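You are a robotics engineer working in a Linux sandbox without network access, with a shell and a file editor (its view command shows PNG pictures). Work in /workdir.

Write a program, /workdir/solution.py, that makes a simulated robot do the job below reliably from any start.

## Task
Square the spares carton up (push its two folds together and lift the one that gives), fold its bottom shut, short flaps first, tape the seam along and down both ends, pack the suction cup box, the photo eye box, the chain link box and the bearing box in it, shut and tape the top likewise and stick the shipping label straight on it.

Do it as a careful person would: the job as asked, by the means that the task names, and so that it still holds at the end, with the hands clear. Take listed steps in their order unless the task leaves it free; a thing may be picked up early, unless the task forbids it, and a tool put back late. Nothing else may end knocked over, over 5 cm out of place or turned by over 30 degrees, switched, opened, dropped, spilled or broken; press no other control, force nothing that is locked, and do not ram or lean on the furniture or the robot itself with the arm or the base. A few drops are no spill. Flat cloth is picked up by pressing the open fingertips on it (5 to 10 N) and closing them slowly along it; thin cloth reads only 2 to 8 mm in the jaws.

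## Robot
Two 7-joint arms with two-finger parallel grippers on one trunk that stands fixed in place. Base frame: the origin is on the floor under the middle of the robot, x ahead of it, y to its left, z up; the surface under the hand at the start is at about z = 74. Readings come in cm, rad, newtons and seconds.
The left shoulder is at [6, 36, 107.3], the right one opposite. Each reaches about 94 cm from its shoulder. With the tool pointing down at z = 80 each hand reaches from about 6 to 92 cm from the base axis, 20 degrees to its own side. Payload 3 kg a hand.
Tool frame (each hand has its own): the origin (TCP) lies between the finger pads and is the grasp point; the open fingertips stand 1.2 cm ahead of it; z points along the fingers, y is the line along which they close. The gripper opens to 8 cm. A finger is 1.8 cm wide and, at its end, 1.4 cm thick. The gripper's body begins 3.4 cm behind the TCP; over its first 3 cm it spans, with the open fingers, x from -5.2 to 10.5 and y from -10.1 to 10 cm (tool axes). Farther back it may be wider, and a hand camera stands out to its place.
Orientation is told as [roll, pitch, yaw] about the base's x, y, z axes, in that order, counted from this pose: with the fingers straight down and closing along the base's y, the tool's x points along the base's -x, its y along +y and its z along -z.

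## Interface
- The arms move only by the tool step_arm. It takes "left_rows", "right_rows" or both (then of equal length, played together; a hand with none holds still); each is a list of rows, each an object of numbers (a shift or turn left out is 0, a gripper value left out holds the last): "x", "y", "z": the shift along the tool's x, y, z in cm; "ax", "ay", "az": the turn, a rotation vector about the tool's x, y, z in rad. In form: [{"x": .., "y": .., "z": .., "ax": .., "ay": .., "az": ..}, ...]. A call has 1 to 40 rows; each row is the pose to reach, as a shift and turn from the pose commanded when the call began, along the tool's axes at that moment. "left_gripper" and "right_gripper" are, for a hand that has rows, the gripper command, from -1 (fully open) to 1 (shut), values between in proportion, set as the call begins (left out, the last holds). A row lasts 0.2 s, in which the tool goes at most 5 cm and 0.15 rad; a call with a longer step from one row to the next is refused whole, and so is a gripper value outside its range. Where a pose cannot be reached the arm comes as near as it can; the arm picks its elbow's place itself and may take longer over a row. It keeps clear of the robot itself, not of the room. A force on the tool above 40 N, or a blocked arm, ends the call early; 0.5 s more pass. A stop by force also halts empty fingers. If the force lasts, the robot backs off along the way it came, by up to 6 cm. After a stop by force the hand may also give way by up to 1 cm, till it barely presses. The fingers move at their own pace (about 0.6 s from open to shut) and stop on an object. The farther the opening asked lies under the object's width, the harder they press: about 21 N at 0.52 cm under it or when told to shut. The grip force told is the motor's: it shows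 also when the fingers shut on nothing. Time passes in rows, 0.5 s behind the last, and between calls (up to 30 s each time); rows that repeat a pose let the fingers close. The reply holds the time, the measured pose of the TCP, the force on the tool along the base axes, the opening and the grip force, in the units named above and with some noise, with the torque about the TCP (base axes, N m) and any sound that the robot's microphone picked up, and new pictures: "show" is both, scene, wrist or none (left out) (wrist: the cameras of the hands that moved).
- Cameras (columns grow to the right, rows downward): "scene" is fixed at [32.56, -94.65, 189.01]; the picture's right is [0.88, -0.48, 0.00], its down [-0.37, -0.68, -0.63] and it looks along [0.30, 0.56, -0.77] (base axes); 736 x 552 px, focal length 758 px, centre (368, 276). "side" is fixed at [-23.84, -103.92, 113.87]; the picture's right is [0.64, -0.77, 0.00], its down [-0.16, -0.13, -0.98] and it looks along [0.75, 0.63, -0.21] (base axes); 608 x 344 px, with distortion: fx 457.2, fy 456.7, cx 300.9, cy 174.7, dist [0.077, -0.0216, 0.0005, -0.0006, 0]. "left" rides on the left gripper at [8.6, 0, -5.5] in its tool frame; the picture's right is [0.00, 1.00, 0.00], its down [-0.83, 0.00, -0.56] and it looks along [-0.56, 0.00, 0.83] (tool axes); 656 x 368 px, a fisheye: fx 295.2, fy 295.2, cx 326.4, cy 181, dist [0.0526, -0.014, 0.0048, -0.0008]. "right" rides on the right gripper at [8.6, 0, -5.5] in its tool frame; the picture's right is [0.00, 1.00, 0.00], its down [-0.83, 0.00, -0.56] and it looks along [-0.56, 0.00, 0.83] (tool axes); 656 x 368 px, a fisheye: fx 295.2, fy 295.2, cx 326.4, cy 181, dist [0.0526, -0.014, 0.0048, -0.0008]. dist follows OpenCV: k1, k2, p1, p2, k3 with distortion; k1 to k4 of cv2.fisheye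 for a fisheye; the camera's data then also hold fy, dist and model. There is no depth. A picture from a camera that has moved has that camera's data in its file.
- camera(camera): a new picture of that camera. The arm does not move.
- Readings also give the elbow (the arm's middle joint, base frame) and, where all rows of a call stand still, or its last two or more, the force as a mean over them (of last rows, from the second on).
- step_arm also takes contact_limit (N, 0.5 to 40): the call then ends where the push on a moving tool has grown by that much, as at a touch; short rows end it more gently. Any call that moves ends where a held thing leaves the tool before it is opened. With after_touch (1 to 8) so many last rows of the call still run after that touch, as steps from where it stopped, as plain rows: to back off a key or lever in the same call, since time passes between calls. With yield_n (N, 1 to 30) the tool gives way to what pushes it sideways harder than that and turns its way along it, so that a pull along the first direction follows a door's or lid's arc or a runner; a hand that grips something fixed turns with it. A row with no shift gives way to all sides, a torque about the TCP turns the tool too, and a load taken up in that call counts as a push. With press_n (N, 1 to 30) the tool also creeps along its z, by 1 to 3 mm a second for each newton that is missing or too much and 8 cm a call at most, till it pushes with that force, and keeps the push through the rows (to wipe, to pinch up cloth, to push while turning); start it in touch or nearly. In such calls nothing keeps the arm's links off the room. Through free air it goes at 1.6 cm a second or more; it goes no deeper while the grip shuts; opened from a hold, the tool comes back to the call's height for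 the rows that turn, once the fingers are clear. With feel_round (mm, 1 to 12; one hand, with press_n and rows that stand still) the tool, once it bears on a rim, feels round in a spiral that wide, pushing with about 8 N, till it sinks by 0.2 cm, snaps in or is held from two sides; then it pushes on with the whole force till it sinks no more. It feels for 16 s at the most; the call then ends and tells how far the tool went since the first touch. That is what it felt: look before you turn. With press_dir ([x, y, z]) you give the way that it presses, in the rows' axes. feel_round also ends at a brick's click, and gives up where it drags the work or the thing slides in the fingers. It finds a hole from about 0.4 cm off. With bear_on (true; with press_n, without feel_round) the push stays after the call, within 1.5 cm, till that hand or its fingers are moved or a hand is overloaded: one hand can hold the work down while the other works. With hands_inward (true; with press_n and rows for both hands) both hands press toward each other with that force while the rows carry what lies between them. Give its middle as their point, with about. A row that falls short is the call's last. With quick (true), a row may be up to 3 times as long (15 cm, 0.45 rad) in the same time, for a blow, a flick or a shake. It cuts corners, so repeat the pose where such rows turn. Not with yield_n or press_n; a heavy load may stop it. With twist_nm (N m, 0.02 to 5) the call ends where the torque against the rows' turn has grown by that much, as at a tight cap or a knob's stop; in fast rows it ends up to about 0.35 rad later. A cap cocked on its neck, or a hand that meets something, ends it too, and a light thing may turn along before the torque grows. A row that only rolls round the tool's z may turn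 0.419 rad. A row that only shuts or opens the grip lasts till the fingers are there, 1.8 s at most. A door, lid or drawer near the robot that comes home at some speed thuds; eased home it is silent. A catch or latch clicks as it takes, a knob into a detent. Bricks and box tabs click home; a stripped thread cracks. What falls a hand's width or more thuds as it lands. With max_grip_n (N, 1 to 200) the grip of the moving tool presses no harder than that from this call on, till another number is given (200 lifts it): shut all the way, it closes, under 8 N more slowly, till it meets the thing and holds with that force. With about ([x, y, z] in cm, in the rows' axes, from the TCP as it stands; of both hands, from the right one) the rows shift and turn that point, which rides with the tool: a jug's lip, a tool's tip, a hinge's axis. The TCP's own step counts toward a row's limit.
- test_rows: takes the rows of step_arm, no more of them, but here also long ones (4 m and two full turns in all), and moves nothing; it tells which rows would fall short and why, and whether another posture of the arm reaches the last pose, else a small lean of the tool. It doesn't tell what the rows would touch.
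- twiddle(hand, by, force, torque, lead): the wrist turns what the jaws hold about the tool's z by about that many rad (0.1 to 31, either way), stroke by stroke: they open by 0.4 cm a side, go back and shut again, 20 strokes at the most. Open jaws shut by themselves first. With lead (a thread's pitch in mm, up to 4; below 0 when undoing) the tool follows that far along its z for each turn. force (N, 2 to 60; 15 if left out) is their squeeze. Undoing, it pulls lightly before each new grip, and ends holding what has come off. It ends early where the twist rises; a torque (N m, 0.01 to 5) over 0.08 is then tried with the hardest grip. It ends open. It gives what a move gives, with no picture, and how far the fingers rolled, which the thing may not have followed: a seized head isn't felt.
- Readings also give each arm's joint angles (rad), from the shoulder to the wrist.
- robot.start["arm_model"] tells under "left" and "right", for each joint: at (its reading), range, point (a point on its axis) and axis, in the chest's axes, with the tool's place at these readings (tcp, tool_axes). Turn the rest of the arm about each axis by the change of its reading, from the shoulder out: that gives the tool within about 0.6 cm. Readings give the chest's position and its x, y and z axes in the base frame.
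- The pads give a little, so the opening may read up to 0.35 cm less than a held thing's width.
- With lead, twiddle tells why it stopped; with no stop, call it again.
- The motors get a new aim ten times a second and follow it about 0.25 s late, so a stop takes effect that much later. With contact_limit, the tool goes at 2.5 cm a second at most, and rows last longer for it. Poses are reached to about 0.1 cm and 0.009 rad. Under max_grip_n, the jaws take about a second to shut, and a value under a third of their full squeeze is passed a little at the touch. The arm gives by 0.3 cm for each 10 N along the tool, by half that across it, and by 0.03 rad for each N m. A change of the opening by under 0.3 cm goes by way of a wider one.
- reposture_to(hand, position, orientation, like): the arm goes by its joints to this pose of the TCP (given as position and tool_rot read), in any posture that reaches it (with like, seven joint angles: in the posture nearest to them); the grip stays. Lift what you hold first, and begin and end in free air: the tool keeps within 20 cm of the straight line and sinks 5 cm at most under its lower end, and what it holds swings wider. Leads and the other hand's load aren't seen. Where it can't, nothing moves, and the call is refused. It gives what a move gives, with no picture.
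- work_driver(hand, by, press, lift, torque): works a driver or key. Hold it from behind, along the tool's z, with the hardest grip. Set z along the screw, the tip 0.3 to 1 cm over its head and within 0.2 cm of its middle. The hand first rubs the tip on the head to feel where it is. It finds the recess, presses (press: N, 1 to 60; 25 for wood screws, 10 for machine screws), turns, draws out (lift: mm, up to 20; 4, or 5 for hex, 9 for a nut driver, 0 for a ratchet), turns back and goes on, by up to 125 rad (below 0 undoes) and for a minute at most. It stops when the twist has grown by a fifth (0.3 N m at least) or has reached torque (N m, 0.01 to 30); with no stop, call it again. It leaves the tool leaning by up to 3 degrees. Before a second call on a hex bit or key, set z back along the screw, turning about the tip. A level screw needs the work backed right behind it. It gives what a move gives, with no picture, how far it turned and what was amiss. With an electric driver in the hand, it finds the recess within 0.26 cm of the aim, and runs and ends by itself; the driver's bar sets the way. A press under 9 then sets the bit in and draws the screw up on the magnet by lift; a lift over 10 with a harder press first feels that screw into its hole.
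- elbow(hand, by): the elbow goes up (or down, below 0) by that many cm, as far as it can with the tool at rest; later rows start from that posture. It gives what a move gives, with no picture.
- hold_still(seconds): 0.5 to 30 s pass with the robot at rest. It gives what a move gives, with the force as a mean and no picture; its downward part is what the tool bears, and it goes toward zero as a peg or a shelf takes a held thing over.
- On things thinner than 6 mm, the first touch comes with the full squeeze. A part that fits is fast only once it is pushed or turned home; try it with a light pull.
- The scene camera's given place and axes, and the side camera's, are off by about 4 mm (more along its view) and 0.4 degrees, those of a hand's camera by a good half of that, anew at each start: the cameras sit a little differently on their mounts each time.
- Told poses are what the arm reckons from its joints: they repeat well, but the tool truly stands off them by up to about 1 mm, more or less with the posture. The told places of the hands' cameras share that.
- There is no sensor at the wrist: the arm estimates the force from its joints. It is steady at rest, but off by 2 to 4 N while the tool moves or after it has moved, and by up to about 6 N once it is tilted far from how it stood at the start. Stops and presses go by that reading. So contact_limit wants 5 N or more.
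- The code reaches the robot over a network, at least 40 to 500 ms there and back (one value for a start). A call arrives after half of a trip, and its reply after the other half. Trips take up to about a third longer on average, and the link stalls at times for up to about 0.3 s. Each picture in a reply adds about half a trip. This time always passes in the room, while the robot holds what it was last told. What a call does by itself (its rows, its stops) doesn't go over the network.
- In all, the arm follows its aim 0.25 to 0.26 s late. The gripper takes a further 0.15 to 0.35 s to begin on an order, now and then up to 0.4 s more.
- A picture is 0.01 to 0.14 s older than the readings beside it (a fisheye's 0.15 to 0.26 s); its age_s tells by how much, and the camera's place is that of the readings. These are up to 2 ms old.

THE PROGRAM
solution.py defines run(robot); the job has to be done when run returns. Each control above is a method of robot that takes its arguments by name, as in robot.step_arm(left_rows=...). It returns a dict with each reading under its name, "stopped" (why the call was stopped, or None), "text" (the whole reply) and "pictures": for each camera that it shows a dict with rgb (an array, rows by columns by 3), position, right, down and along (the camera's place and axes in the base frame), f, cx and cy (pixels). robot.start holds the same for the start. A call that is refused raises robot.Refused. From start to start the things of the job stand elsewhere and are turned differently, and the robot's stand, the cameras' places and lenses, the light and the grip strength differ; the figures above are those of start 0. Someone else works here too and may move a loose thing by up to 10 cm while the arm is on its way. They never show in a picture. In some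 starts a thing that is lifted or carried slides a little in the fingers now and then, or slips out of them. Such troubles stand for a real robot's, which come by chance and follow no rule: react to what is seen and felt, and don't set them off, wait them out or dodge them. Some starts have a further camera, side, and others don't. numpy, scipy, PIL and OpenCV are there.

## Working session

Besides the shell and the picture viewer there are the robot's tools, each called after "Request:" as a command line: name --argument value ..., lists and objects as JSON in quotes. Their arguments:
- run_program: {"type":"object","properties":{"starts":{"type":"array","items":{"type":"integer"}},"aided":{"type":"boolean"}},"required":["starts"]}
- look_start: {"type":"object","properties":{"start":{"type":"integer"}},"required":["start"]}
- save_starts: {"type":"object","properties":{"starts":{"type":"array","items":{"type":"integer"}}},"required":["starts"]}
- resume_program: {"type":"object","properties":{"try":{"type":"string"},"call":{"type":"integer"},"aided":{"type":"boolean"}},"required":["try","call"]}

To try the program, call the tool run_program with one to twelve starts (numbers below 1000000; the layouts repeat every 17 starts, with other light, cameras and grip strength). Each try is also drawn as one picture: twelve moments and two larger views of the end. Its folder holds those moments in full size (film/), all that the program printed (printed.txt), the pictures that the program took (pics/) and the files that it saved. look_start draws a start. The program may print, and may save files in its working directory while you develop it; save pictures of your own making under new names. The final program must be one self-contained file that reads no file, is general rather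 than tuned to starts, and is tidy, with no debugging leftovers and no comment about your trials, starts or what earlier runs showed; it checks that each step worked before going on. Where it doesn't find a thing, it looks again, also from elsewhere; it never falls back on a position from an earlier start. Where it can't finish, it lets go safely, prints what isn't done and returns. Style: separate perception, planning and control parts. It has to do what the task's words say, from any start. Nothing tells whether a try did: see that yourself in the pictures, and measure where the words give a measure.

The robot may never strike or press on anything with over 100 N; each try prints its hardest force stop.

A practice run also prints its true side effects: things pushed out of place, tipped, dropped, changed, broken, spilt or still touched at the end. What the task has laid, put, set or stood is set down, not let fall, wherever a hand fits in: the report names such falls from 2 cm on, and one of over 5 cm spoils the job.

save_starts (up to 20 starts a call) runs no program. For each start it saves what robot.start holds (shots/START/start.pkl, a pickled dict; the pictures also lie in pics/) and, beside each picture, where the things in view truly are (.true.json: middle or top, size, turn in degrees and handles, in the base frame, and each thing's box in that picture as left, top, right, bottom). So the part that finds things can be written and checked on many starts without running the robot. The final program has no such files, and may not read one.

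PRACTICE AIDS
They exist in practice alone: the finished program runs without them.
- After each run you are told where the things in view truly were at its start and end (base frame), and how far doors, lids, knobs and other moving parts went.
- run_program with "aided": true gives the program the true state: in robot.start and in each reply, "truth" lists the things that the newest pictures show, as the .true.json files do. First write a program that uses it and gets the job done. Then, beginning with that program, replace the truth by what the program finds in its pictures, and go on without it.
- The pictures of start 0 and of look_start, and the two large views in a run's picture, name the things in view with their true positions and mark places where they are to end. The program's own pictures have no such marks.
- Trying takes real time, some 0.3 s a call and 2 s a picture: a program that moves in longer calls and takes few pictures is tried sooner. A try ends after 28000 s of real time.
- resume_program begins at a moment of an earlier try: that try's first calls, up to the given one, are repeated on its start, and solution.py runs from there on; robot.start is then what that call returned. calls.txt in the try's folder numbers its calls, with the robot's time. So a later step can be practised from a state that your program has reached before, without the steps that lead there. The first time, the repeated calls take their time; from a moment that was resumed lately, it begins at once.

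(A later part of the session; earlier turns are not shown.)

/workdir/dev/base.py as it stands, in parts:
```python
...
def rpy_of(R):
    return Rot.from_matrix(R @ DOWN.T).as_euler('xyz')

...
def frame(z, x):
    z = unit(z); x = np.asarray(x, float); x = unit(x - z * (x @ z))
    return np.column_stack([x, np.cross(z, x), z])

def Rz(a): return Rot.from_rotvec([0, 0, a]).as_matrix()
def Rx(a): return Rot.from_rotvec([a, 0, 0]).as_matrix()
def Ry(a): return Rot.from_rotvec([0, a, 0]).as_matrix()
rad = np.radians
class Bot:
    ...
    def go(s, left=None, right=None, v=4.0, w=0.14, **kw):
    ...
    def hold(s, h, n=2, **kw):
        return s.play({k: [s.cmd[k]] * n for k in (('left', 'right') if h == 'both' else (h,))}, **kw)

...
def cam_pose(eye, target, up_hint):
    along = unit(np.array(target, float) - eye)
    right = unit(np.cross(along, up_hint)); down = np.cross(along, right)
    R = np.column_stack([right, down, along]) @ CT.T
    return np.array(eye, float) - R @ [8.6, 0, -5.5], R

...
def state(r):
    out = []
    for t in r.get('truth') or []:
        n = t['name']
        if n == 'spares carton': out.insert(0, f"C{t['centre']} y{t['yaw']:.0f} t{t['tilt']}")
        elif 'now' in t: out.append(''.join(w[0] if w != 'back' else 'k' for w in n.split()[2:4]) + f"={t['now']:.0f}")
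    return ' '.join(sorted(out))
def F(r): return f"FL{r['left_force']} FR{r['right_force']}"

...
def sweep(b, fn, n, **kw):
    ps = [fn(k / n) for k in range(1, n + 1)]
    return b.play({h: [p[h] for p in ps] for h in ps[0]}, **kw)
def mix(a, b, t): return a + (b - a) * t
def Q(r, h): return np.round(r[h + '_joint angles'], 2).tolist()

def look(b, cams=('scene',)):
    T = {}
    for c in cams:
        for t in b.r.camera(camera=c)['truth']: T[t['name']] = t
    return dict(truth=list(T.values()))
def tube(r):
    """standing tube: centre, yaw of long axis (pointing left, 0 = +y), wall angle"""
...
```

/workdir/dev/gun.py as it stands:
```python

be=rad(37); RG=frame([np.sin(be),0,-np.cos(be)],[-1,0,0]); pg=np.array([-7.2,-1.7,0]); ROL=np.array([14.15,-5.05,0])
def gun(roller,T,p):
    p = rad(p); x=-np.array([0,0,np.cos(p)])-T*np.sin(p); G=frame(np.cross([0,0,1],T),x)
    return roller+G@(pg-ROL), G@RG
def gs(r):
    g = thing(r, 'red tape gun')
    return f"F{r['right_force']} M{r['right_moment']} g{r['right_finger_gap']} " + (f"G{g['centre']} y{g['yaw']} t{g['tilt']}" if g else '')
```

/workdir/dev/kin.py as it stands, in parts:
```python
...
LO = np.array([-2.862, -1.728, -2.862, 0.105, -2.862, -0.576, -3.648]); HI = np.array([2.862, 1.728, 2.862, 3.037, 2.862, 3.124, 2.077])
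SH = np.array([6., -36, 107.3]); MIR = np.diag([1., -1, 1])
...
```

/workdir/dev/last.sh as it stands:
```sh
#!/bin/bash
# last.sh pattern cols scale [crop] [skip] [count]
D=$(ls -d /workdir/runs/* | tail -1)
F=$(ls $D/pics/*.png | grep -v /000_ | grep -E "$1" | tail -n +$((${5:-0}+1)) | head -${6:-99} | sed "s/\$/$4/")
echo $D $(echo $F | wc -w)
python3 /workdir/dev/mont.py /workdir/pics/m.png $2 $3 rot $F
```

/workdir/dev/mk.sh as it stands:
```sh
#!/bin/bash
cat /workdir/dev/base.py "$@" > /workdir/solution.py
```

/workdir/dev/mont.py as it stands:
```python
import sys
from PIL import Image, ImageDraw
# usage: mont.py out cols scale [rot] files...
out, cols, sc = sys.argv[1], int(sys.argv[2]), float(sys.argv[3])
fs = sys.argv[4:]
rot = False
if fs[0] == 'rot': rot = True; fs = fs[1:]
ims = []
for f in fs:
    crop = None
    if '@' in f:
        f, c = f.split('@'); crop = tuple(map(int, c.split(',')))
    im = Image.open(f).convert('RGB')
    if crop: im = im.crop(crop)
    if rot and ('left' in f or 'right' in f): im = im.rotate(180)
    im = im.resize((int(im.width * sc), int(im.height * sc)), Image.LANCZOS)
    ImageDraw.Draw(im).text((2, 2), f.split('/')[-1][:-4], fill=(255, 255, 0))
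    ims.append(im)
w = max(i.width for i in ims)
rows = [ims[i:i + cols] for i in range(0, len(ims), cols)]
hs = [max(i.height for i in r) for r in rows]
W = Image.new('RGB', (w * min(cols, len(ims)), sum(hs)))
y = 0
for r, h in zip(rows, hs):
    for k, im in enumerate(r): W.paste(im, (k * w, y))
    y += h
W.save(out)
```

Request:
run_program --starts '[9]' --aided true

```text
start 9: the program ran to its end; ended at 48 s after 31 calls; force stops 0; side effects: spares carton left is still touched; spares carton left top is still touched; spares gun is still touched; picture: runs/019_start9/film.png
truly, at the start (base frame, cm): spares carton middle [67.6, -17.3, 74.2], turned -64.0 degrees; suction cup box middle [68.4, 23.1, 75.8], turned 84.0 degrees; spares carton inside top [63.6, -19.3, 81.8], turned -64.0 degrees; photo eye box middle [61.5, 21.6, 75.5], turned 85.0 degrees; chain link box middle [71.0, 8.3, 75.3], turned 150.0 degrees; bearing box middle [77.5, 23.3, 75.7], turned 38.0 degrees; shipping label middle [89.0, 14.4, 81.5], turned -87.0 degrees; spares carton back bottom flap middle [66.2, -34.7, 75.1], turned to 0.0 degrees (shut 90.0, open 0.0); spares carton front bottom flap middle [59.6, -21.2, 74.2], turned to 0.0 degrees (shut 90.0, open 0.0); spares carton right bottom flap middle [68.1, -37.6, 74.4], turned to -0.0 degrees (shut 90.0, open 0.0); spares carton left bottom flap middle [58.4, -17.9, 74.8], turned to 0.0 degrees (shut 90.0, open 0.0); spares carton back wall middle [74.2, -30.8, 75.1], turned to 178.0 degrees (shut 90.0, open 0.0); spares carton right wall middle [75.8, -33.9, 74.4], turned to 2.0 degrees (shut 90.0, open 0.0); spares carton left wall middle [66.1, -14.1, 74.8], turned to 2.0 degrees (shut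 90.0, open 0.0); spares carton back top flap middle [82.2, -26.8, 75.1], turned to 0.0 degrees (shut 90.0, open 0.0); spares carton right top flap middle [83.4, -30.2, 74.4], turned to -0.0 degrees (shut 90.0, open 0.0)
truly, at the end (base frame, cm): spares carton middle [67.8, -17.5, 74.2], turned -64.0 degrees; suction cup box middle [68.4, 23.1, 75.8], turned 84.0 degrees; spares carton inside top [63.8, -19.5, 81.8], turned -64.0 degrees; photo eye box middle [61.5, 21.6, 75.5], turned 85.0 degrees; chain link box middle [71.0, 8.3, 75.3], turned 150.0 degrees; bearing box middle [77.5, 23.3, 75.7], turned 38.0 degrees; shipping label middle [89.0, 14.4, 81.5], turned -87.0 degrees; spares carton left top flap middle [73.9, -10.6, 74.8], turned to 0.3 degrees (shut 90.0, open 0.0); spares carton left wall middle [66.2, -14.3, 74.8], turned to 2.0 degrees (shut 90.0, open 0.0); spares carton front top flap middle [75.8, -13.6, 74.2], turned to 0.0 degrees (shut 90.0, open 0.0); red tape gun middle [77.3, -28.5, 88.1], turned 173.0 degrees; spares carton left bottom flap middle [58.6, -18.1, 74.8], turned to 0.0 degrees (shut 90.0, open 0.0); spares carton front bottom flap middle [59.8, -21.4, 74.2], turned to 0.0 degrees (shut 90.0, open 0.0); spares carton back wall middle [74.4, -31.0, 75.1], turned to 178.0 degrees (shut 90.0, open 0.0); spares carton back top flap middle [82.3, -27.1, 75.1], turned to 0.4 degrees (shut 90.0, open 0.0); spares carton right top flap middle [83.5, -30.4, 74.4], turned to -0.0 degrees (shut 90.0, open 0.0)
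truly, parts that move: spares carton back bottom flap turns from 90 (shut) to 0 (open) degrees: 0 at the start, 0 to 0 on the way, 0 at the end; spares carton front bottom flap turns from 90 (shut) to 0 (open) degrees: 0 at the start, 0 to 0 on the way, 0 at the end; spares carton right bottom flap turns from 90 (shut) to 0 (open) degrees: -0 at the start, -0 to -0 on the way, -0 at the end; spares carton left bottom flap turns from 90 (shut) to 0 (open) degrees: 0 at the start, 0 to 0 on the way, 0 at the end; spares carton back wall turns from 90 (shut) to 0 (open) degrees: 178 at the start, 178 to 178 on the way, 178 at the end; spares carton right wall turns from 90 (shut) to 0 (open) degrees: 2 at the start, 2 to 2 on the way, 2 at the end; spares carton left wall turns from 90 (shut) to 0 (open) degrees: 2 at the start, 2 to 2 on the way, 2 at the end; spares carton back top flap turns from 90 (shut) to 0 (open) degrees: 0 at the start, 0 to 0.5 on the way, 0.4 at the end
 -1.0, -3.4] M[-0.04, 0.24, 0.09] g2.2 G[87.0, -28.6, 92.7] y89.0 t93 ['red tape gun']
23.5 STOPPED stopped in row 14 (right hand): the force on the tool changed by as much as was asked; the commanded pose now 
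touch F[1.3, -0.5, -1.1] M[0.16, 0.24, 0.25] g2.2 G[87.0, -28.6, 90.6] y90.0 t93 ['red tape gun']
clock: 24.6
left_position: [70.15, -12.87, 76.27]
left_tool_rot: [0.01, -0.175, -1.573]
left_force: [-1.4, 0.3, 11.9]
left_mean force: [-1.43, 0.38, 11.84]
left_still pressing with: 12
left_moment: [0.15, 0.08, -0.13]
left_finger_gap: 7.97
left_grasp_force: 0.0
left_joint angles: [0.449, 1.3, 0.36, 0.852, -0.255, 0.923, -0.895]
left_elbow: [34.0, 19.31, 108.29]
right_position: [85.26, -28.98, 97.82]
right_tool_rot: [0.002, 0.92, -1.569]
right_force: [1.3, -0.5, -1.1]
right_mean force: [1.28, -0.51, -1.22]
right_moment: [0.16, 0.24, 0.25]
right_finger_gap: 2.2
right_grasp_force: 33.1
right_joint angles: [-0.241, 1.127, 0.323, 0.728, 0.632, 1.436, 1.354]
right_elbow: [37.6, -41.09, 113.8]
right joints allow a turn about the tool's z of: [0.698, -5.236]
chest position: [-0.03, 0.01, 107.29]
chest axes: [[1.0, 0.0, 0.0003], [0.0, 1.0, -0.0001], [-0.0003, 0.0001, 1.0]]
76.42
F[2.1, -1.1, -0.9] M[0.18, 0.24, 0.39] g2.2 G[85.1, -28.6, 90.6] y96.0 t93
80 F[1.7, -1.0, -1.4] M[0.25, 0.3, 0.42] g2.2 G[85.1, -28.6, 90.6] y95.0 t93 ['red tape gun']
F[1.1, -0.2, -1.8] M[0.26, 0.2, 0.2] g2.2 G[81.1, -28.6, 90.6] y97.0 t93
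76 F[0.8, 0.0, -2.1] M[0.18, 0.25, 0.17] g2.2 G[81.1, -28.6, 90.6] y97.0 t93 ['red tape gun']
F[1.8, -1.1, -0.1] M[0.36, 0.29, 0.15] g2.2 G[75.1, -28.5, 90.6] y95.0 t93
70 F[1.6, -0.9, 0.9] M[0.29, 0.31, 0.1] g2.2 G[75.1, -28.5, 90.6] y96.0 t93 ['red tape gun']
F[0.0, -0.4, -6.6] M[0.27, 0.16, 0.14] g2.2 G[74.1, -28.5, 91.6] y94.0 t93
(69, 1, 0) F[0.0, -0.4, -6.5] M[0.23, 0.11, 0.15] g2.2 G[74.1, -28.5, 91.6] y94.0 t93 ['red tape gun']
F[0.8, -0.5, -6.4] M[0.29, 0.13, 0.1] g2.2 G[71.1, -28.6, 92.6] y94.0 t93
(66, 2, 0) F[0.5, -0.4, -6.5] M[0.39, 0.13, 0.14] g2.2 G[71.1, -28.6, 92.6] y94.0 t93 ['red tape gun']
45.7 right REACH ['row 10 (row 10: the arm is stretched; short by 0.4 cm and 0.017 rad)'] [-0.24, 1.27, 0.31, 0.53, 0.62, 1.81, 1.76]
F[1.0, -0.4, -5.4] M[0.24, -0.07, 0.22] g2.2 G[77.4, -28.6, 88.2] y173.0 t93
(66, 2, -30) F[0.2, -0.1, -5.2] M[0.19, 0.14, 0.17] g2.2 G[77.4, -28.5, 88.2] y173.0 t93 ['red tape gun']
48.4 right REACH ['row 1 (row 1: the arm is stretched; short by 0.7 cm and 0.035 rad)'] [-0.26, 1.31, 0.44, 0.47, 0.51, 1.82, 1.81]
```

```bash
cd /workdir; dev/last.sh 'left' 4 0.75 "" 0 12
```

```text
/workdir/runs/019_start9 8
```

View /workdir/pics/m.png

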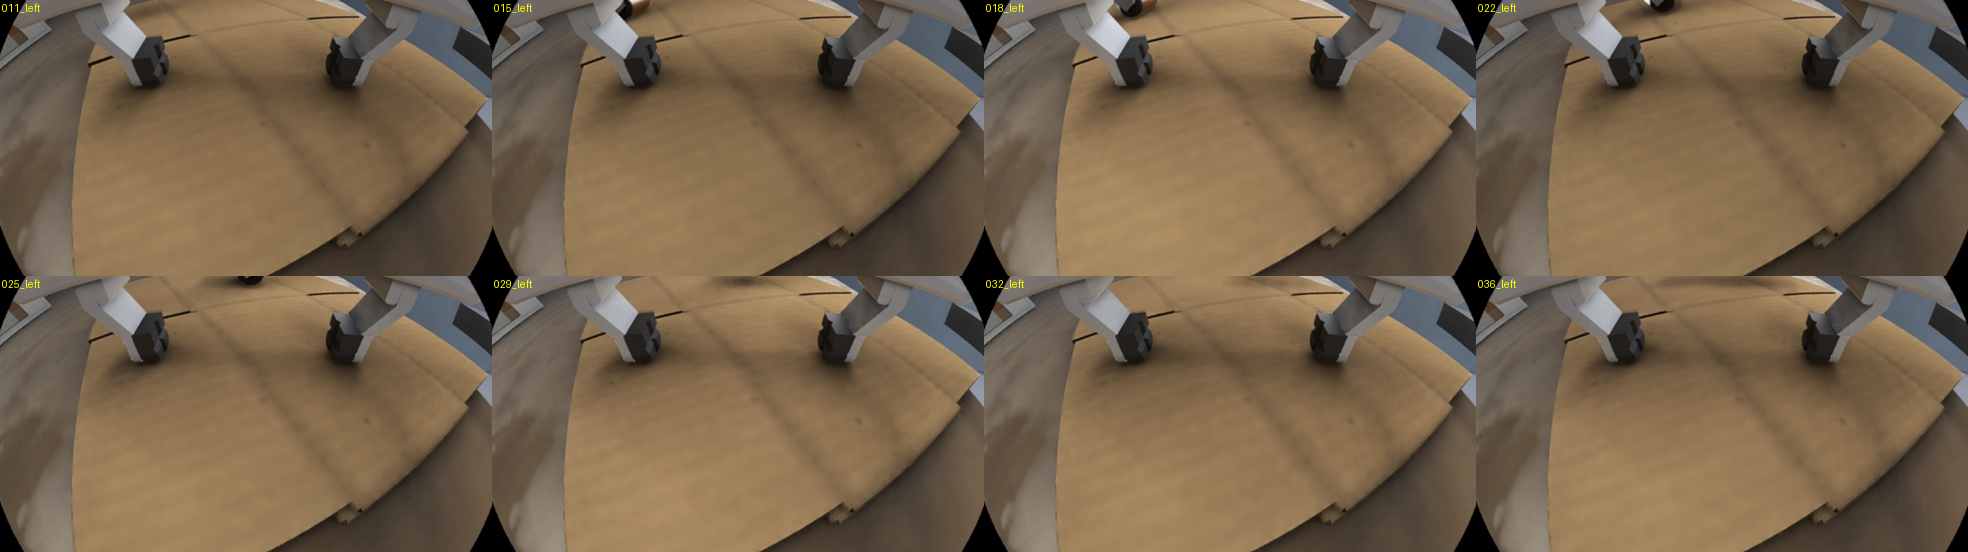

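```bash
cd /workdir && ls runs/019_start9/film; python3 dev/mont.py pics/m.png 3 0.85 $(ls runs/019_start9/film/*.png | tail -7 | head -6)
```

```text
00_0s.png
01_5s.png
02_7s.png
03_12s.png
04_19s.png
05_25s.png
06_25s.png
07_31s.png
08_38s.png
09_43s.png
10_48s.png
11_48s.png
```

View /workdir/pics/m.png

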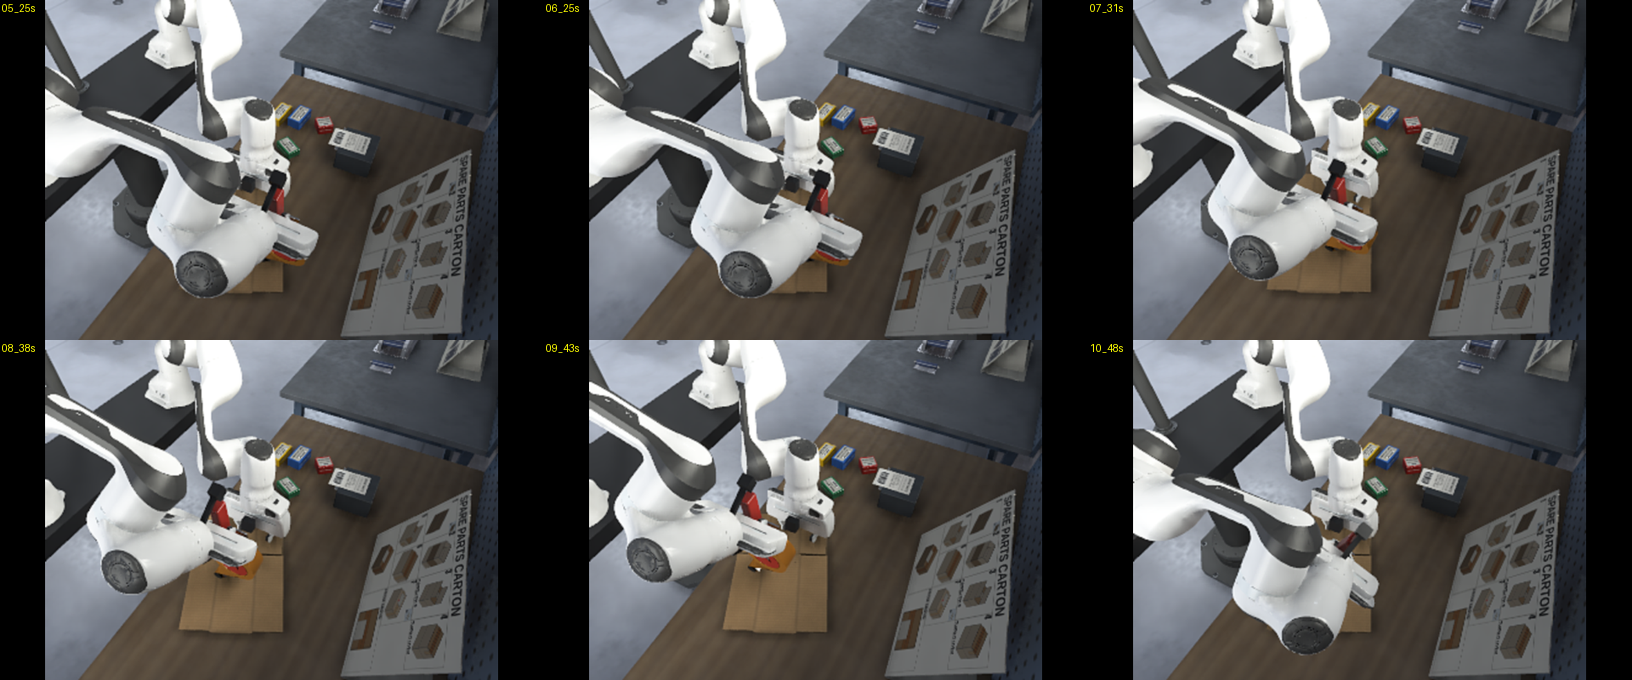

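```bash
cd /workdir && head -12 runs/019_start9/calls.txt | tr '\n' ';'; cat >> dev/gun.py <<'E'
class Gun:
    def __init__(s, b, T, st): s.b, s.T, s.st = b, T, np.array(st, float); s.o = np.zeros(3)
    def pose(s, st): return gun(s.o + st[0] * s.T + [0, 0, st[1]], s.T, st[2])
    def to(s, *st, v=.6, w=4, **kw):
        st = np.array(st, float); d = st - s.st; n = int(np.ceil(max(1, np.hypot(d[0], d[1]) / v, abs(d[2]) / w)))
        r = sweep(s.b, lambda t: dict(right=s.pose(s.st + d * t)), n, **kw); s.st = st
        if r['stopped']:
            e = s.b.cmd['right'][0] - s.pose(st)[0]; s.st = st + [e @ s.T, e[2], 0]
        return r
    def rep(s, tag='', cam='left'):
        r = s.b.hold('right', 2); r['truth'] = s.b.r.camera(camera=cam)['truth']; print(tag, s.st.round(1), gs(r), [t for t in r['truth'] if 'tape' in t['name'] and 'gun' not in t['name']] or ''); return r
E
cat > dev/e.py <<'E'
def run(robot):
    b = Bot(robot)
    b.go(left=(b.cmd['left'][0] + [0, 0, 12], b.cmd['left'][1]))
    b.go(left=cam_pose([64, -10, 82], [64, -29, 78], [0, 0, -1]))
    g = Gun(b, np.array([-1., 0, 0]), [-82, 84, 0]); g.o = np.array([0, -29, 0.])
    g.to(-70, 78, 30, v=2); g.rep('air')
    g.to(-70, 75, 30, v=.2, contact_limit=6); z = g.st[1]
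    g.to(-70, z - .5, 30); g.rep('press')
    g.to(-65, z - .5, 30); g.rep()
    g.to(-65, z + 1, 0); g.rep()
    g.to(-70, z + 1, 0); g.to(-70, z - .5, 0); g.to(-65, z - .5, 0); g.rep()
    g.to(-68, z + 1, 0); g.to(-68, z + 1, -42); g.rep()
    g.to(-68, z - .3, -42); g.rep()
    g.to(-68, z - .3, -10); g.rep()
    g.to(-62, z - .3, -10); g.rep()
    g.to(-60, z + 2, 0); g.rep()
E
dev/mk.sh dev/gun.py dev/e.py
```

```text
1 3.2 s step_arm;2 5.2 s step_arm;3 7.0 s step_arm;4 9.6 s step_arm;5 12.2 s step_arm;6 17.1 s step_arm;7 18.9 s step_arm;8 20.1 s step_arm;9 20.1 s camera;10 23.5 s step_arm;11 24.6 s step_arm;12 24.7 s camera;
```

Request:
resume_program --try "019_start9" --call 6 --aided true

```text
start 9: the program ran to its end; ended at 48 s after 25 calls; force stops 0; side effects: spares gun is still touched; picture: runs/020_start9/film.png
truly, at the start (base frame, cm): spares carton middle [67.6, -17.3, 74.2], turned -64.0 degrees; suction cup box middle [68.4, 23.1, 75.8], turned 84.0 degrees; spares carton inside top [63.6, -19.3, 81.8], turned -64.0 degrees; photo eye box middle [61.5, 21.6, 75.5], turned 85.0 degrees; chain link box middle [71.0, 8.3, 75.3], turned 150.0 degrees; bearing box middle [77.5, 23.3, 75.7], turned 38.0 degrees; shipping label middle [89.0, 14.4, 81.5], turned -87.0 degrees; spares carton back bottom flap middle [66.2, -34.7, 75.1], turned to 0.0 degrees (shut 90.0, open 0.0); spares carton front bottom flap middle [59.6, -21.2, 74.2], turned to 0.0 degrees (shut 90.0, open 0.0); spares carton right bottom flap middle [68.1, -37.6, 74.4], turned to -0.0 degrees (shut 90.0, open 0.0); spares carton left bottom flap middle [58.4, -17.9, 74.8], turned to 0.0 degrees (shut 90.0, open 0.0); spares carton back wall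 middle [74.2, -30.8, 75.1], turned to 178.0 degrees (shut 90.0, open 0.0); spares carton right wall middle [75.8, -33.9, 74.4], turned to 2.0 degrees (shut 90.0, open 0.0); spares carton left wall middle [66.1, -14.1, 74.8], turned to 2.0 degrees (shut 90.0, open 0.0); spares carton back top flap middle [82.2, -26.8, 75.1], turned to 0.0 degrees (shut 90.0, open 0.0); spares carton right top flap middle [83.4, -30.2, 74.4], turned to -0.0 degrees (shut 90.0, open 0.0)
truly, at the end (base frame, cm): suction cup box middle [68.4, 23.1, 75.8], turned 84.0 degrees; spares carton inside top [63.7, -19.4, 81.8], turned -64.0 degrees; photo eye box middle [61.5, 21.6, 75.5], turned 85.0 degrees; chain link box middle [71.0, 8.3, 75.3], turned 150.0 degrees; bearing box middle [77.5, 23.3, 75.7], turned 38.0 degrees; shipping label middle [89.0, 14.4, 81.5], turned -87.0 degrees; red tape gun middle [78.4, -28.5, 87.5], turned 173.0 degrees; spares carton front bottom flap middle [59.7, -21.4, 74.2], turned to 0.2 degrees (shut 90.0, open 0.0); spares carton left bottom flap middle [58.5, -18.0, 74.8], turned to 0.0 degrees (shut 90.0, open 0.0); spares carton left wall middle [66.2, -14.3, 74.8], turned to 2.0 degrees (shut 90.0, open 0.0); spares carton left top flap middle [73.8, -10.6, 74.8], turned to 0.3 degrees (shut 90.0, open 0.0); spares carton front top flap middle [75.7, -13.5, 74.2], turned to -0.0 degrees (shut 90.0, open 0.0); spares carton back wall middle [74.3, -30.9, 75.1], turned to 178.0 degrees (shut 90.0, open 0.0); spares carton back bottom flap middle [66.3, -34.8, 75.1], turned to 0.5 degrees (shut 90.0, open 0.0); spares carton back top flap middle [82.3, -27.0, 75.1], turned to 0.0 degrees (shut 90.0, open 0.0); spares carton right bottom flap middle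 [68.2, -37.8, 74.4], turned to -0.1 degrees (shut 90.0, open 0.0)
truly, parts that move: spares carton back bottom flap turns from 90 (shut) to 0 (open) degrees: 0 at the start, 0 to 0.5 on the way, 0.5 at the end; spares carton front bottom flap turns from 90 (shut) to 0 (open) degrees: 0 at the start, 0 to 0.2 on the way, 0.2 at the end; spares carton right bottom flap turns from 90 (shut) to 0 (open) degrees: -0 at the start, -0.1 to 0.1 on the way, -0.1 at the end; spares carton left bottom flap turns from 90 (shut) to 0 (open) degrees: 0 at the start, 0 to 0 on the way, 0 at the end; spares carton back wall turns from 90 (shut) to 0 (open) degrees: 178 at the start, 178 to 178 on the way, 178 at the end; spares carton right wall turns from 90 (shut) to 0 (open) degrees: 2 at the start, 2 to 2 on the way, 2 at the end; spares carton left wall turns from 90 (shut) to 0 (open) degrees: 2 at the start, 2 to 2 on the way, 2 at the end; spares carton back top flap turns from 90 (shut) to 0 (open) degrees: 0 at the start, 0 to 0 on the way, 0 at the end
air [-70.  78.  30.] F[1.0, -1.5, -4.1] M[0.22, 0.38, 0.32] g2.2 G[67.3, -28.5, 92.8] y6.0 t93 
26.6 STOPPED stopped in row 11 (right hand): the force on the tool changed by as much as was asked; the commanded pose now 
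press [-70.  76.  30.] F[0.2, -1.7, 5.0] M[0.33, -0.23, 0.36] g2.2 G[67.4, -28.6, 91.2] y6.0 t93 
 [-65.  76.  30.] F[0.9, -1.3, 6.1] M[0.25, -0.65, 0.28] g2.2 G[62.5, -28.6, 91.2] y6.0 t92 
 [-65.   77.5   0. ] F[0.0, -1.3, -5.5] M[0.11, 0.22, 0.03] g2.2 G[70.0, -28.5, 91.2] y105.0 t93 
 [-65.  76.   0.] F[2.8, -0.9, 11.4] M[0.28, 0.51, 0.21] g2.2 G[70.0, -28.6, 90.4] y118.0 t93 
46.1 right REACH ['row 7 (row 7: the arm is stretched; short by 0.7 cm and 0.035 rad)'] [-0.16, 1.28, 0.08, 0.49, 0.83, 1.82, 1.7]
 [-68.   77.5 -42. ] F[0.3, 0.3, -4.3] M[0.08, 0.13, 0.23] g2.2 G[78.4, -28.5, 87.5] y173.0 t93 
jump
47.9 right REACH ['row 1 (row 1: the arm is stretched; short by 3.1 cm and 0.14 rad)'] [-0.16, 1.3, 0.08, 0.47, 0.82, 1.83, 1.71]
```

```bash
cd /workdir; dev/last.sh 'left' 5 1.0 "@150,0,500,300" 0 12
```

```text
/workdir/runs/020_start9 6
```

View /workdir/pics/m.png

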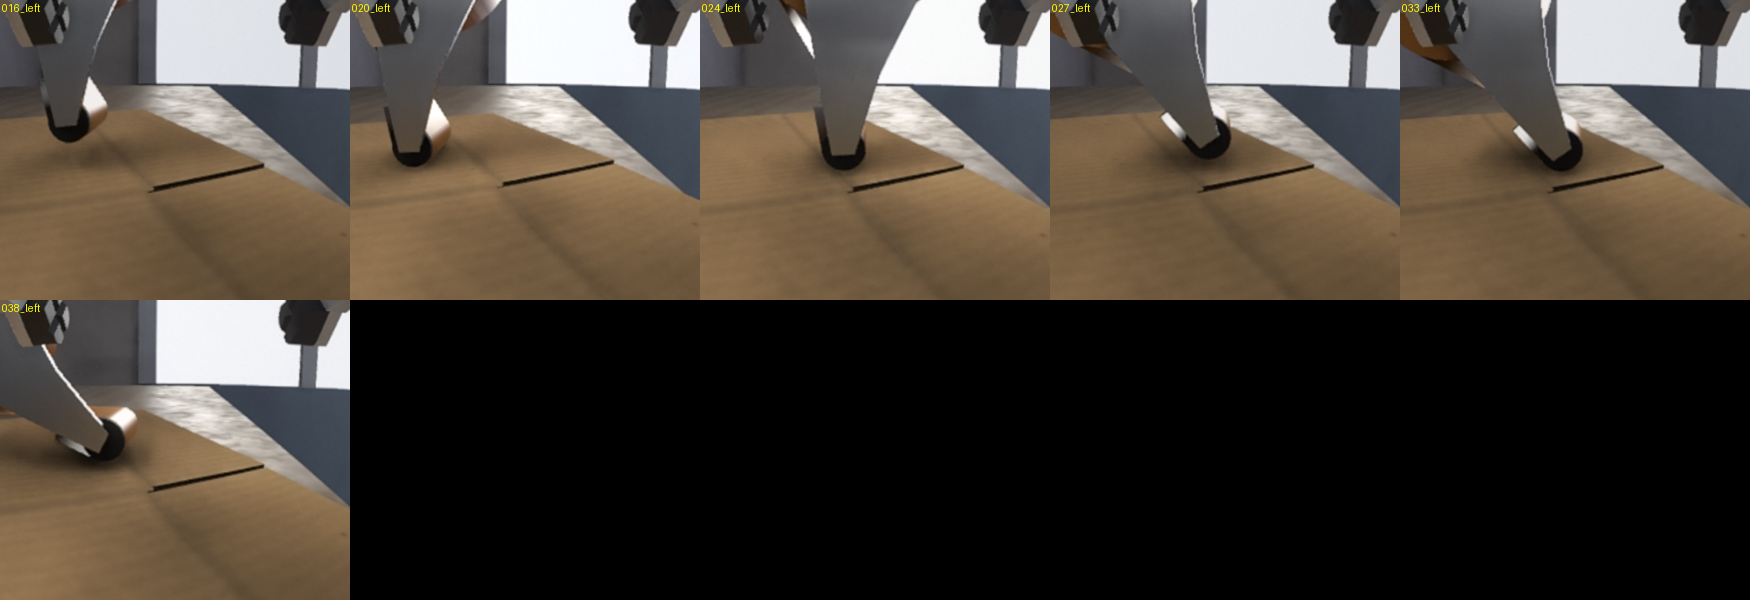

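```bash
cd /workdir
cat > dev/fold.py <<'E'

def grips(c, a, th, s, up=0, fl=.08):
    d = Rz(a) @ [np.sin(th), -np.cos(th), 0]; n = np.cross([0, 0, 1], d); out = {}
    for h, k in (('left', 1), ('right', -1)):
        f = np.array([0, 0, np.cos(fl)]) + k * n * np.sin(fl)
        out[h] = (c + Rz(a) @ [0, 11 * k, 4.65] + k * .17 * n - k * s * d + (6 + up) * f, frame(-f, k * d))
    return out
def shorts(c, a, phi, rho, tilt, up=0):
    C = Rz(a); phi = rad(phi); out = {}
    for h, k in (('left', 1), ('right', -1)):
        R = Rx(rad(-k * tilt)) @ frame([0, 0, -1], [k, 0, 0]); y = R[:, 1] * np.sign(-k * R[1, 1])
        u = np.array([0, -k * np.sin(phi), np.cos(phi)]); n = np.array([0, k * np.cos(phi), np.sin(phi)])
        e = 5.4 if y @ n < 0 else 4.0
        p = np.array([3.2 * k, 11.17 * k, 4.65]) + rho * u + .17 * n - 4.7 * y - (e - 4.7) * (y @ n) * n - 1.2 * R[:, 2] + [0, 0, up]
        out[h] = (c + C @ p, C @ R)
    return out
def longs(c, a, phi, rho, tilt, up=0):
    C = Rz(a); phi = rad(phi); out = {}
    for h, k in (('left', 1), ('right', -1)):
        R = Ry(rad(k * tilt)) @ frame([0, 0, -1], [k, 0, 0])
        u = np.array([-k * np.sin(phi), 0, np.cos(phi)]); n = np.array([k * np.cos(phi), 0, np.sin(phi)])
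        p = np.array([7.67 * k, 0, 5.07]) + rho * u + (.17 + .9 * abs(R[:, 0] @ n)) * n - 1.2 * R[:, 2] + [0, 0, up]
        out[h] = (c + C @ p, C @ R)
    return out
E
cat > dev/e.py <<'E'
def run(robot):
    b = Bot(robot); c, a, th = tube(look(b))
    p, R = b.cmd['right']; c1 = np.array([67, -17, 86.7]); D = Rz(rad(20) - a)
    b.go(right=(c1 + D @ (p - c) + [0, 0, 2], D @ R), v=2); r = b.go(right=(c1 + D @ (p - c), D @ R), v=.6)
    b.hold('right', 3, right_gripper=.7); b.go(right=(b.cmd['right'][0] + [0, 0, 7], D @ R), v=2)
    c, a, th = tube(look(b)); s = 1.2
    r = b.go(**grips(c, a, th, s, 6), left_gripper=.55, right_gripper=.55) if 0 else None
    b.go(left=(np.array([60, 0, 108.]), frame([0, 0, -1], [0, 1, 0])))
    r = b.go(**grips(c, a, th, s, 5), left_gripper=.55, right_gripper=.55); print(Q(r, 'left'), Q(r, 'right'))
    b.go(**grips(c, a, th, s), v=1); b.hold('both', 3, left_gripper=1, right_gripper=1)
    c1 = np.array([68, -13, 87.4]); A = rad(75)
    r = sweep(b, lambda t: grips(mix(c, c1, min(1, 3 * t)), mix(a, A - .3, t), mix(th, rad(137), t), s), 24); b.hold('both', 10)
    r = sweep(b, lambda t: grips(c1, mix(A - .3, A, t), rad(mix(137, 90, t)), s), 8); c = c1 - [0, 0, .7]
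    b.go(**grips(c, A, rad(90), s), v=.4); b.hold('both', 3, left_gripper=.2, right_gripper=.2)
    r = b.go(**grips(c, A, rad(90), s, 4), v=1, show='scene'); print('free', state(r)); c[2] = 86.6
    r = b.go(**shorts(c, A, -15, 5.5, 8, 5), left_gripper=-1, right_gripper=-1); print(Q(r, 'left'), Q(r, 'right'))
    b.go(**shorts(c, A, -15, 5.5, 8), v=1.5)
    r = sweep(b, lambda t: shorts(c, A, mix(-15, 128, t), mix(5.5, 3.3, t), mix(8, 0, t * t)), 24); r = b.hold('both', 5, show='scene'); print(F(r), state(r))
    r = b.go(**shorts(c, A, 128, 3.3, 5, 14), v=2, show='scene'); print(F(r), state(r))
    b.go(left=(b.cmd['left'][0] + [0, 14, 0], b.cmd['left'][1]), right=(b.cmd['right'][0] + [-5, -14, 0], b.cmd['right'][1]))
    r = b.go(**longs(c, A, -15, 5.8, 5, 5)); print(Q(r, 'left'), Q(r, 'right'))
    b.go(**longs(c, A, -15, 5.8, 5), v=1.5)
    for p0, p1 in ((-15, 45), (45, 88)):
        r = sweep(b, lambda t: longs(c, A, mix(p0, p1, t), np.interp(mix(p0, p1, t), [0, 90], [5.8, 4.3]), np.interp(mix(p0, p1, t), [-15, 50], [5, 25])), 10, show='scene'); print(F(r), state(r))
    b.hold('both', 10)
    r = b.go(**longs(c, A, 30, 4.3, 25, 7), v=1.5, show='both'); print(F(r), state(r))
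E
dev/mk.sh dev/fold.py dev/e.py; sed -n 20,26p runs/014_start11/calls.txt
```

```text
20 94.9 s step_arm
21 98.0 s step_arm
22 100.0 s step_arm
23 101.3 s step_arm
24 103.2 s step_arm
25 107.2 s step_arm
26 109.0 s step_arm
```

Request:
resume_program --try "014_start11" --call 25 --aided true

```text
start 11: the program ran to its end; ended at 142 s after 18 calls; force stops 0; side effects: none; picture: runs/021_start11/film.png
truly, at the start (base frame, cm): spares carton middle [65.8, -13.3, 74.2], turned -81.0 degrees; suction cup box middle [63.2, 10.0, 75.8], turned 8.0 degrees; spares carton inside top [61.4, -14.0, 81.8], turned -81.0 degrees; photo eye box middle [76.2, 8.7, 75.5], turned 68.0 degrees; chain link box middle [61.4, 20.9, 75.3], turned 42.0 degrees; bearing box middle [90.1, -10.8, 75.7], turned 54.0 degrees; shipping label middle [88.7, 12.9, 81.5], turned -115.0 degrees; spares carton back bottom flap middle [59.4, -29.5, 75.1], turned to 0.0 degrees (shut 90.0, open 0.0); spares carton right bottom flap middle [60.3, -32.9, 74.4], turned to -0.0 degrees (shut 90.0, open 0.0); spares carton back wall middle [68.1, -28.1, 75.1], turned to 178.0 degrees (shut 90.0, open 0.0); spares carton right wall middle [68.7, -31.5, 74.4], turned to 2.0 degrees (shut 90.0, open 0.0); spares carton front bottom flap middle [57.0, -14.6, 74.2], turned to 0.0 degrees (shut 90.0, open 0.0); spares carton back top flap middle [76.9, -26.7, 75.1], turned to 0.0 degrees (shut 90.0, open 0.0); spares carton right top flap middle [77.1, -30.2, 74.4], turned to -0.0 degrees (shut 90.0, open 0.0); spares carton left bottom flap middle [56.9, -11.1, 74.8], turned to 0.0 degrees (shut 90.0, open 0.0); spares carton left wall middle [65.2, -9.8, 74.8], turned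 to 2.0 degrees (shut 90.0, open 0.0)
truly, at the end (base frame, cm): spares carton middle [66.2, -20.4, 86.6], turned -15.0 degrees; spares carton inside top [68.2, -13.0, 91.1], turned -15.0 degrees; photo eye box middle [76.2, 8.7, 75.5], turned 68.0 degrees; chain link box middle [61.4, 20.9, 75.3], turned 42.0 degrees; bearing box middle [90.1, -10.8, 75.7], turned 54.0 degrees; shipping label middle [88.7, 12.9, 81.5], turned -115.0 degrees; spares carton right bottom flap middle [79.0, -15.9, 95.1], turned to -0.9 degrees (shut 90.0, open 0.0); spares carton left bottom flap middle [57.3, -10.0, 95.1], turned to -1.2 degrees (shut 90.0, open 0.0); spares carton left wall middle [57.4, -10.0, 86.6], turned to 90.4 degrees (shut 90.0, open 0.0); spares carton right wall middle [78.9, -15.9, 86.6], turned to 90.4 degrees (shut 90.0, open 0.0); spares carton front bottom flap middle [66.2, -20.4, 95.5], turned to 0.1 degrees (shut 90.0, open 0.0); spares carton back bottom flap middle [70.1, -5.5, 95.5], turned to -0.5 degrees (shut 90.0, open 0.0); spares carton back wall middle [70.1, -5.5, 86.6], turned to 89.6 degrees (shut 90.0, open 0.0); spares carton left top flap middle [57.3, -10.0, 78.2], turned to -1.3 degrees (shut 90.0, open 0.0); spares carton right top flap middle [78.9, -15.9, 78.2], turned to 0.7 degrees (shut 90.0, open 0.0); spares carton front top flap middle [66.2, -20.3, 77.8], turned to 1.1 degrees (shut 90.0, open 0.0)
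truly, parts that move: spares carton back bottom flap turns from 90 (shut) to 0 (open) degrees: 0 at the start, -10.5 to 0 on the way, -0.5 at the end; spares carton right bottom flap turns from 90 (shut) to 0 (open) degrees: -0 at the start, -5 to -0 on the way, -0.9 at the end; spares carton back wall turns from 90 (shut) to 0 (open) degrees: 178 at the start, 45 to 178 on the way, 89.6 at the end; spares carton right wall turns from 90 (shut) to 0 (open) degrees: 2 at the start, 2 to 135 on the way, 90.4 at the end; spares carton front bottom flap turns from 90 (shut) to 0 (open) degrees: 0 at the start, 0 to 0.1 on the way, 0.1 at the end; spares carton back top flap turns from 90 (shut) to 0 (open) degrees: 0 at the start, -0.2 to 0 on the way, -0.1 at the end; spares carton right top flap turns from 90 (shut) to 0 (open) degrees: -0 at the start, -0 to 1 on the way, 0.7 at the end; spares carton left bottom flap turns from 90 (shut) to 0 (open) degrees: 0 at the start, -3.7 to 0 on the way, -1.2 at the end
[0.17, 0.62, 0.58, 1.41, -0.26, 1.22, -3.15] [0.13, 0.34, -0.04, 1.76, 0.09, 0.99, 0.81]
free C[66.2, -20.4, 86.6] y-15 t90 fb=0 ft=1 kb=-0 kt=-0 kw=90 lb=-1 lt=-1 lw=90 rb=-1 rt=1 rw=90
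141.2 right REACH ['row 1 (row 1: the arm is stretched; short by 2.4 cm and 0.017 rad)'] [0.14, 1.16, 0.44, 0.39, -0.34, 1.7, -1.0]
[0.53, 0.32, 0.25, 1.83, -0.17, 0.92, -0.97] [0.14, 1.16, 0.44, 0.39, -0.34, 1.7, -1.0]
142.0 right REACH ['row 1 (row 1: the arm is stretched; short by 0.7 cm and 0.0 rad)'] [0.14, 1.17, 0.44, 0.38, -0.34, 1.7, -1.0]
```

```bash
cd /workdir; dev/last.sh 'scene' 4 0.7 "@0,50,600,500" 1 12
```

```text
/workdir/runs/021_start11 3
```

View /workdir/pics/m.png

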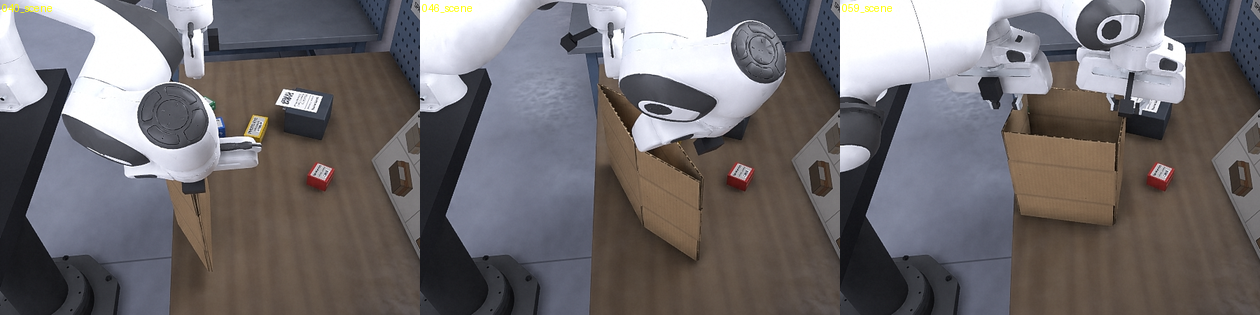

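```bash
cd /workdir/dev && cat > fake.py <<'E'
"""kinematic stand-in for the robot: reports reach, joint margins, arm-arm distance per call"""
import numpy as np, traceback
from scipy.spatial.transform import Rotation as Rot
from kin import LO, HI, SH, MIR
from base import rpy_of, rot_of
def rz(a): c, s = np.cos(a), np.sin(a); return np.array([[c, -s, 0], [s, c, 0], [0, 0, 1]])
def ry(a): c, s = np.cos(a), np.sin(a); return np.array([[c, 0, s], [0, 1, 0], [-s, 0, c]])
def chain(q):
    R1 = rz(q[0]); R2 = R1 @ ry(q[1]); p3 = SH + 31.6 * R2[:, 2]; R3 = R2 @ rz(q[2]); e = p3 + 8.25 * R3[:, 0]
    R4 = R3 @ ry(q[3]); p4 = e - 8.25 * R4[:, 0]; w = p4 + 38.4 * R4[:, 2]; R5 = R4 @ rz(q[4]); R6 = R5 @ ry(q[5]); p7 = w - 8.8 * R6[:, 0]
    R = R6 @ rz(q[6]); p = p7 + 20.7 * R[:, 2]
    A = np.array([[0, 0, 1], R1[:, 1], R2[:, 2], R3[:, 1], R4[:, 2], R5[:, 1], R6[:, 2]]); O = np.array([SH, SH, p3, e, w, w, p7])
    return p, R, np.vstack([np.cross(A, p - O).T / 30, A.T]), np.array([SH, p3, e, p4, w, p7, p - 4 * R[:, 2]])
lo = LO + .01; lo[3] = .5; hi = HI - .01
def ik(q, p, R):
    q = q.copy()
    for it in range(25):
        p0, R0, J, _ = chain(q); e = np.r_[(p - p0) / 30, Rot.from_matrix(R @ R0.T).as_rotvec()]
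        if it > 2 and np.abs(e).max() < 1e-4: break
        Jp = J.T @ np.linalg.inv(J @ J.T + 1e-4 * np.eye(6))
        g = np.maximum(0, .45 - (q - lo)) - np.maximum(0, .45 - (hi - q)); g[3] = 0
        d = Jp @ e + (np.eye(7) - Jp @ J) @ g * (.4 if it < 12 else 0)
        q = np.clip(q + d * min(1, .2 / np.abs(d).max()), lo, hi)
    return q, np.abs(e).max()
def dense(P): return np.vstack([np.linspace(P[i], P[i + 1], 8) for i in range(len(P) - 1)])
class Fake:
    class Refused(Exception): pass
    def __init__(s, ql=(.18, .25, .1, 1.75, -.03, 1.15, .29), qr=(-.03, -.06, .01, 2.39, 0, .81, -.02), verbose=True):
        s.q = {'left': np.array(ql), 'right': np.array(qr)}; s.t = 0; s.verbose = verbose; s.cmd = {h: s.pose(h) for h in s.q}; s.start = s.reply(); s.worst = [9, 0, 99, 0]
    def M(s, h): return MIR if h == 'left' else np.eye(3)
    def pose(s, h): p, R = chain(s.q[h])[:2]; M = s.M(h); return M @ p, M @ R @ M
    def reply(s):
        r = dict(clock=round(s.t, 1), stopped=None, text='', pictures={}, truth=[])
        for h in s.q:
            p, R = s.cmd[h]
            r.update({h + '_position': p, h + '_tool_rot': rpy_of(R), h + '_force': [0, 0, 0], h + '_moment': [0, 0, 0], h + '_finger_gap': 0, h + '_joint angles': s.q[h]})
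        return r
    def camera(s, camera): return s.reply()
    def hold_still(s, seconds): return s.reply()
    def step_arm(s, **kw):
        hs = [h for h in s.q if kw.get(h + '_rows')]; c0 = dict(s.cmd); info = {h: [9, 0, 0, 0, 0] for h in hs}; dist = 99
        for i in range(len(kw[hs[0] + '_rows'])):
            s.t += .2
            for h in hs:
                r = kw[h + '_rows'][i]; p0, R0 = c0[h]; M = s.M(h)
                p = p0 + R0 @ [r['x'], r['y'], r['z']]; R = R0 @ Rot.from_rotvec([r['ax'], r['ay'], r['az']]).as_matrix()
                q, e = ik(s.q[h], M @ p, M @ R @ M); f = info[h]; f[4] = max(f[4], np.abs(q - s.q[h]).max()); s.q[h] = q; s.cmd[h] = (p, R)
                m = np.minimum(q - LO, HI - q)
                if m.min() < f[0]: f[:2] = m.min(), m.argmin() + 1
                f[2] = max(f[2], np.linalg.norm(chain(q)[3][4] - SH)); f[3] = max(f[3], e)
            A, B = (dense(chain(s.q[h])[3]) @ s.M(h) for h in s.q); dist = min(dist, np.linalg.norm(A[:, None] - B, axis=2).min())
        s.t += .7
        where = [f for f in traceback.extract_stack() if f.name not in ('go', 'play', 'hold', 'sweep', 'step_arm', 'to', 'move', 'follow', '_call')][-1]
        for f in info.values(): s.worst = [min(s.worst[0], f[0]), max(s.worst[1], f[2]), min(s.worst[2], dist), max(s.worst[3], f[3])]
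        bad = dist < 13 or any(f[0] < .25 or f[2] > 70.5 or f[3] > .003 or f[4] > .45 for f in info.values())
        if s.verbose > 1 or (bad and s.verbose):
            print(f'  [{where.name}:{where.lineno}] d{dist:.0f}', *(f"{h[0]} m{f[0]:.2f}(q{f[1]}) w{f[2]:.1f} dq{f[4]:.2f}" + (f' FAIL{f[3] * 30:.1f}' if f[3] > .003 else '') + (f' {s.q[h].round(1)}' if s.verbose > 2 else '') for h, f in info.items()))
        return s.reply()
E
cat > t1.py <<'E'
from base import *
from fake import *
exec(open('fold.py').read()); exec(open('gun.py').read())
np.set_printoptions(precision=2, suppress=True, linewidth=160)
def seq(c,A,v=0):
    out=[]
    f=Fake(verbose=v); b=Bot(f)
    b.go(left=(np.array([60, 0, 108.]), frame([0, 0, -1], [0, 1, 0])))
    b.go(**shorts(c, A, -12, 5.5, 0, 3)); f.worst=[9,0,99,0]
    sweep(b, lambda t: shorts(c, A, mix(-12, 128, t), mix(5.5, 3.3, t), 0), 12); out.append(f.worst)
    b.go(**longs(c, A, -12, 5.8, 5, 3)); f.worst=[9,0,99,0]
    sweep(b, lambda t: longs(c, A, mix(-12, 88, t), 5, mix(5,25,t)), 10); out.append(f.worst)
    for top in (92,84.7):
        f=Fake(verbose=v); b=Bot(f); T=Rz(A)@[0,1,0]
        b.go(left=(np.r_[c[:2],top+1]+Rz(A)@[5,0,0], Rz(A)@Ry(rad(20))@frame([0,0,-1],[1,0,0])))
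        g=Gun(b,T,[-12.6,-4,0]); g.o=np.r_[c[:2],top]; b.go(right=g.pose(g.st)); f.worst=[9,0,99,0]
        g.to(-12.6,1.2,0,v=2); g.to(-8,1.2,20,v=2); g.to(11,1.2,20,v=2); g.to(12.6,0,55,v=2); g.to(12.6,-5,55,v=2); out.append(f.worst)
    return np.array(out)
for cx,cy in ((64,-15),(69,-15),(69,-8)):
  for A in (20,35,50,65,80):
    print(cx,cy,A,' | '.join(f'{m:.2f} {w:.0f} {d:2.0f} {"F" if e>.003 else " "}' for m,w,d,e in seq(np.array([cx,cy,86.6]),rad(A))))
E
time python3 t1.py | grep -v jump
```

```text
64 -15 20 1.01 61 25   | 0.28 72  8 F | 0.01 53  5 F | 0.01 68  0 F
64 -15 35 1.14 58 24   | 0.40 72  9 F | 0.01 52  8 F | 0.22 55  7  
64 -15 50 1.07 61 23   | 0.72 70 10   | 0.36 56 15   | 0.15 55 15  
64 -15 65 1.07 65 20   | 0.82 67 10   | 0.16 61 16   | 0.01 60 16 F
64 -15 80 0.95 68 18   | 0.91 64 10   | 0.06 66 16   | 0.01 64 16 F
69 -15 20 0.96 65 25   | 0.01 72 16 F | 0.01 56  5 F | 0.01 70 10 F
69 -15 35 1.05 62 24   | 0.14 72 10 F | 0.01 56  4 F | 0.26 57  3  
69 -15 50 1.02 66 23   | 0.32 72  9 F | 0.33 61 11   | 0.01 60 10 F
69 -15 65 0.84 70 20   | 0.65 71 10   | 0.13 65 16   | 0.01 64 16 F
69 -15 80 0.40 72 16 F | 0.79 68 10   | 0.19 70 16   | 0.11 69 16  
69 -8 20 1.08 61 25   | 0.08 72  8 F | 0.01 60  7 F | 0.01 60  3 F
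69 -8 35 1.10 63 25   | 0.33 72  9 F | 0.01 57  2 F | 0.03 64  2  
69 -8 50 0.97 67 24   | 0.68 71 10   | 0.01 61 13 F | 0.28 60 13  
69 -8 65 0.68 71 21   | 0.83 68 10   | 0.18 66 16   | 0.01 65 16 F
69 -8 80 0.39 72 17 F | 0.94 65 10   | 0.12 70 16   | 0.01 69 16 F
real	0m8.463s
user	0m8.425s
sys	0m0.137s
```

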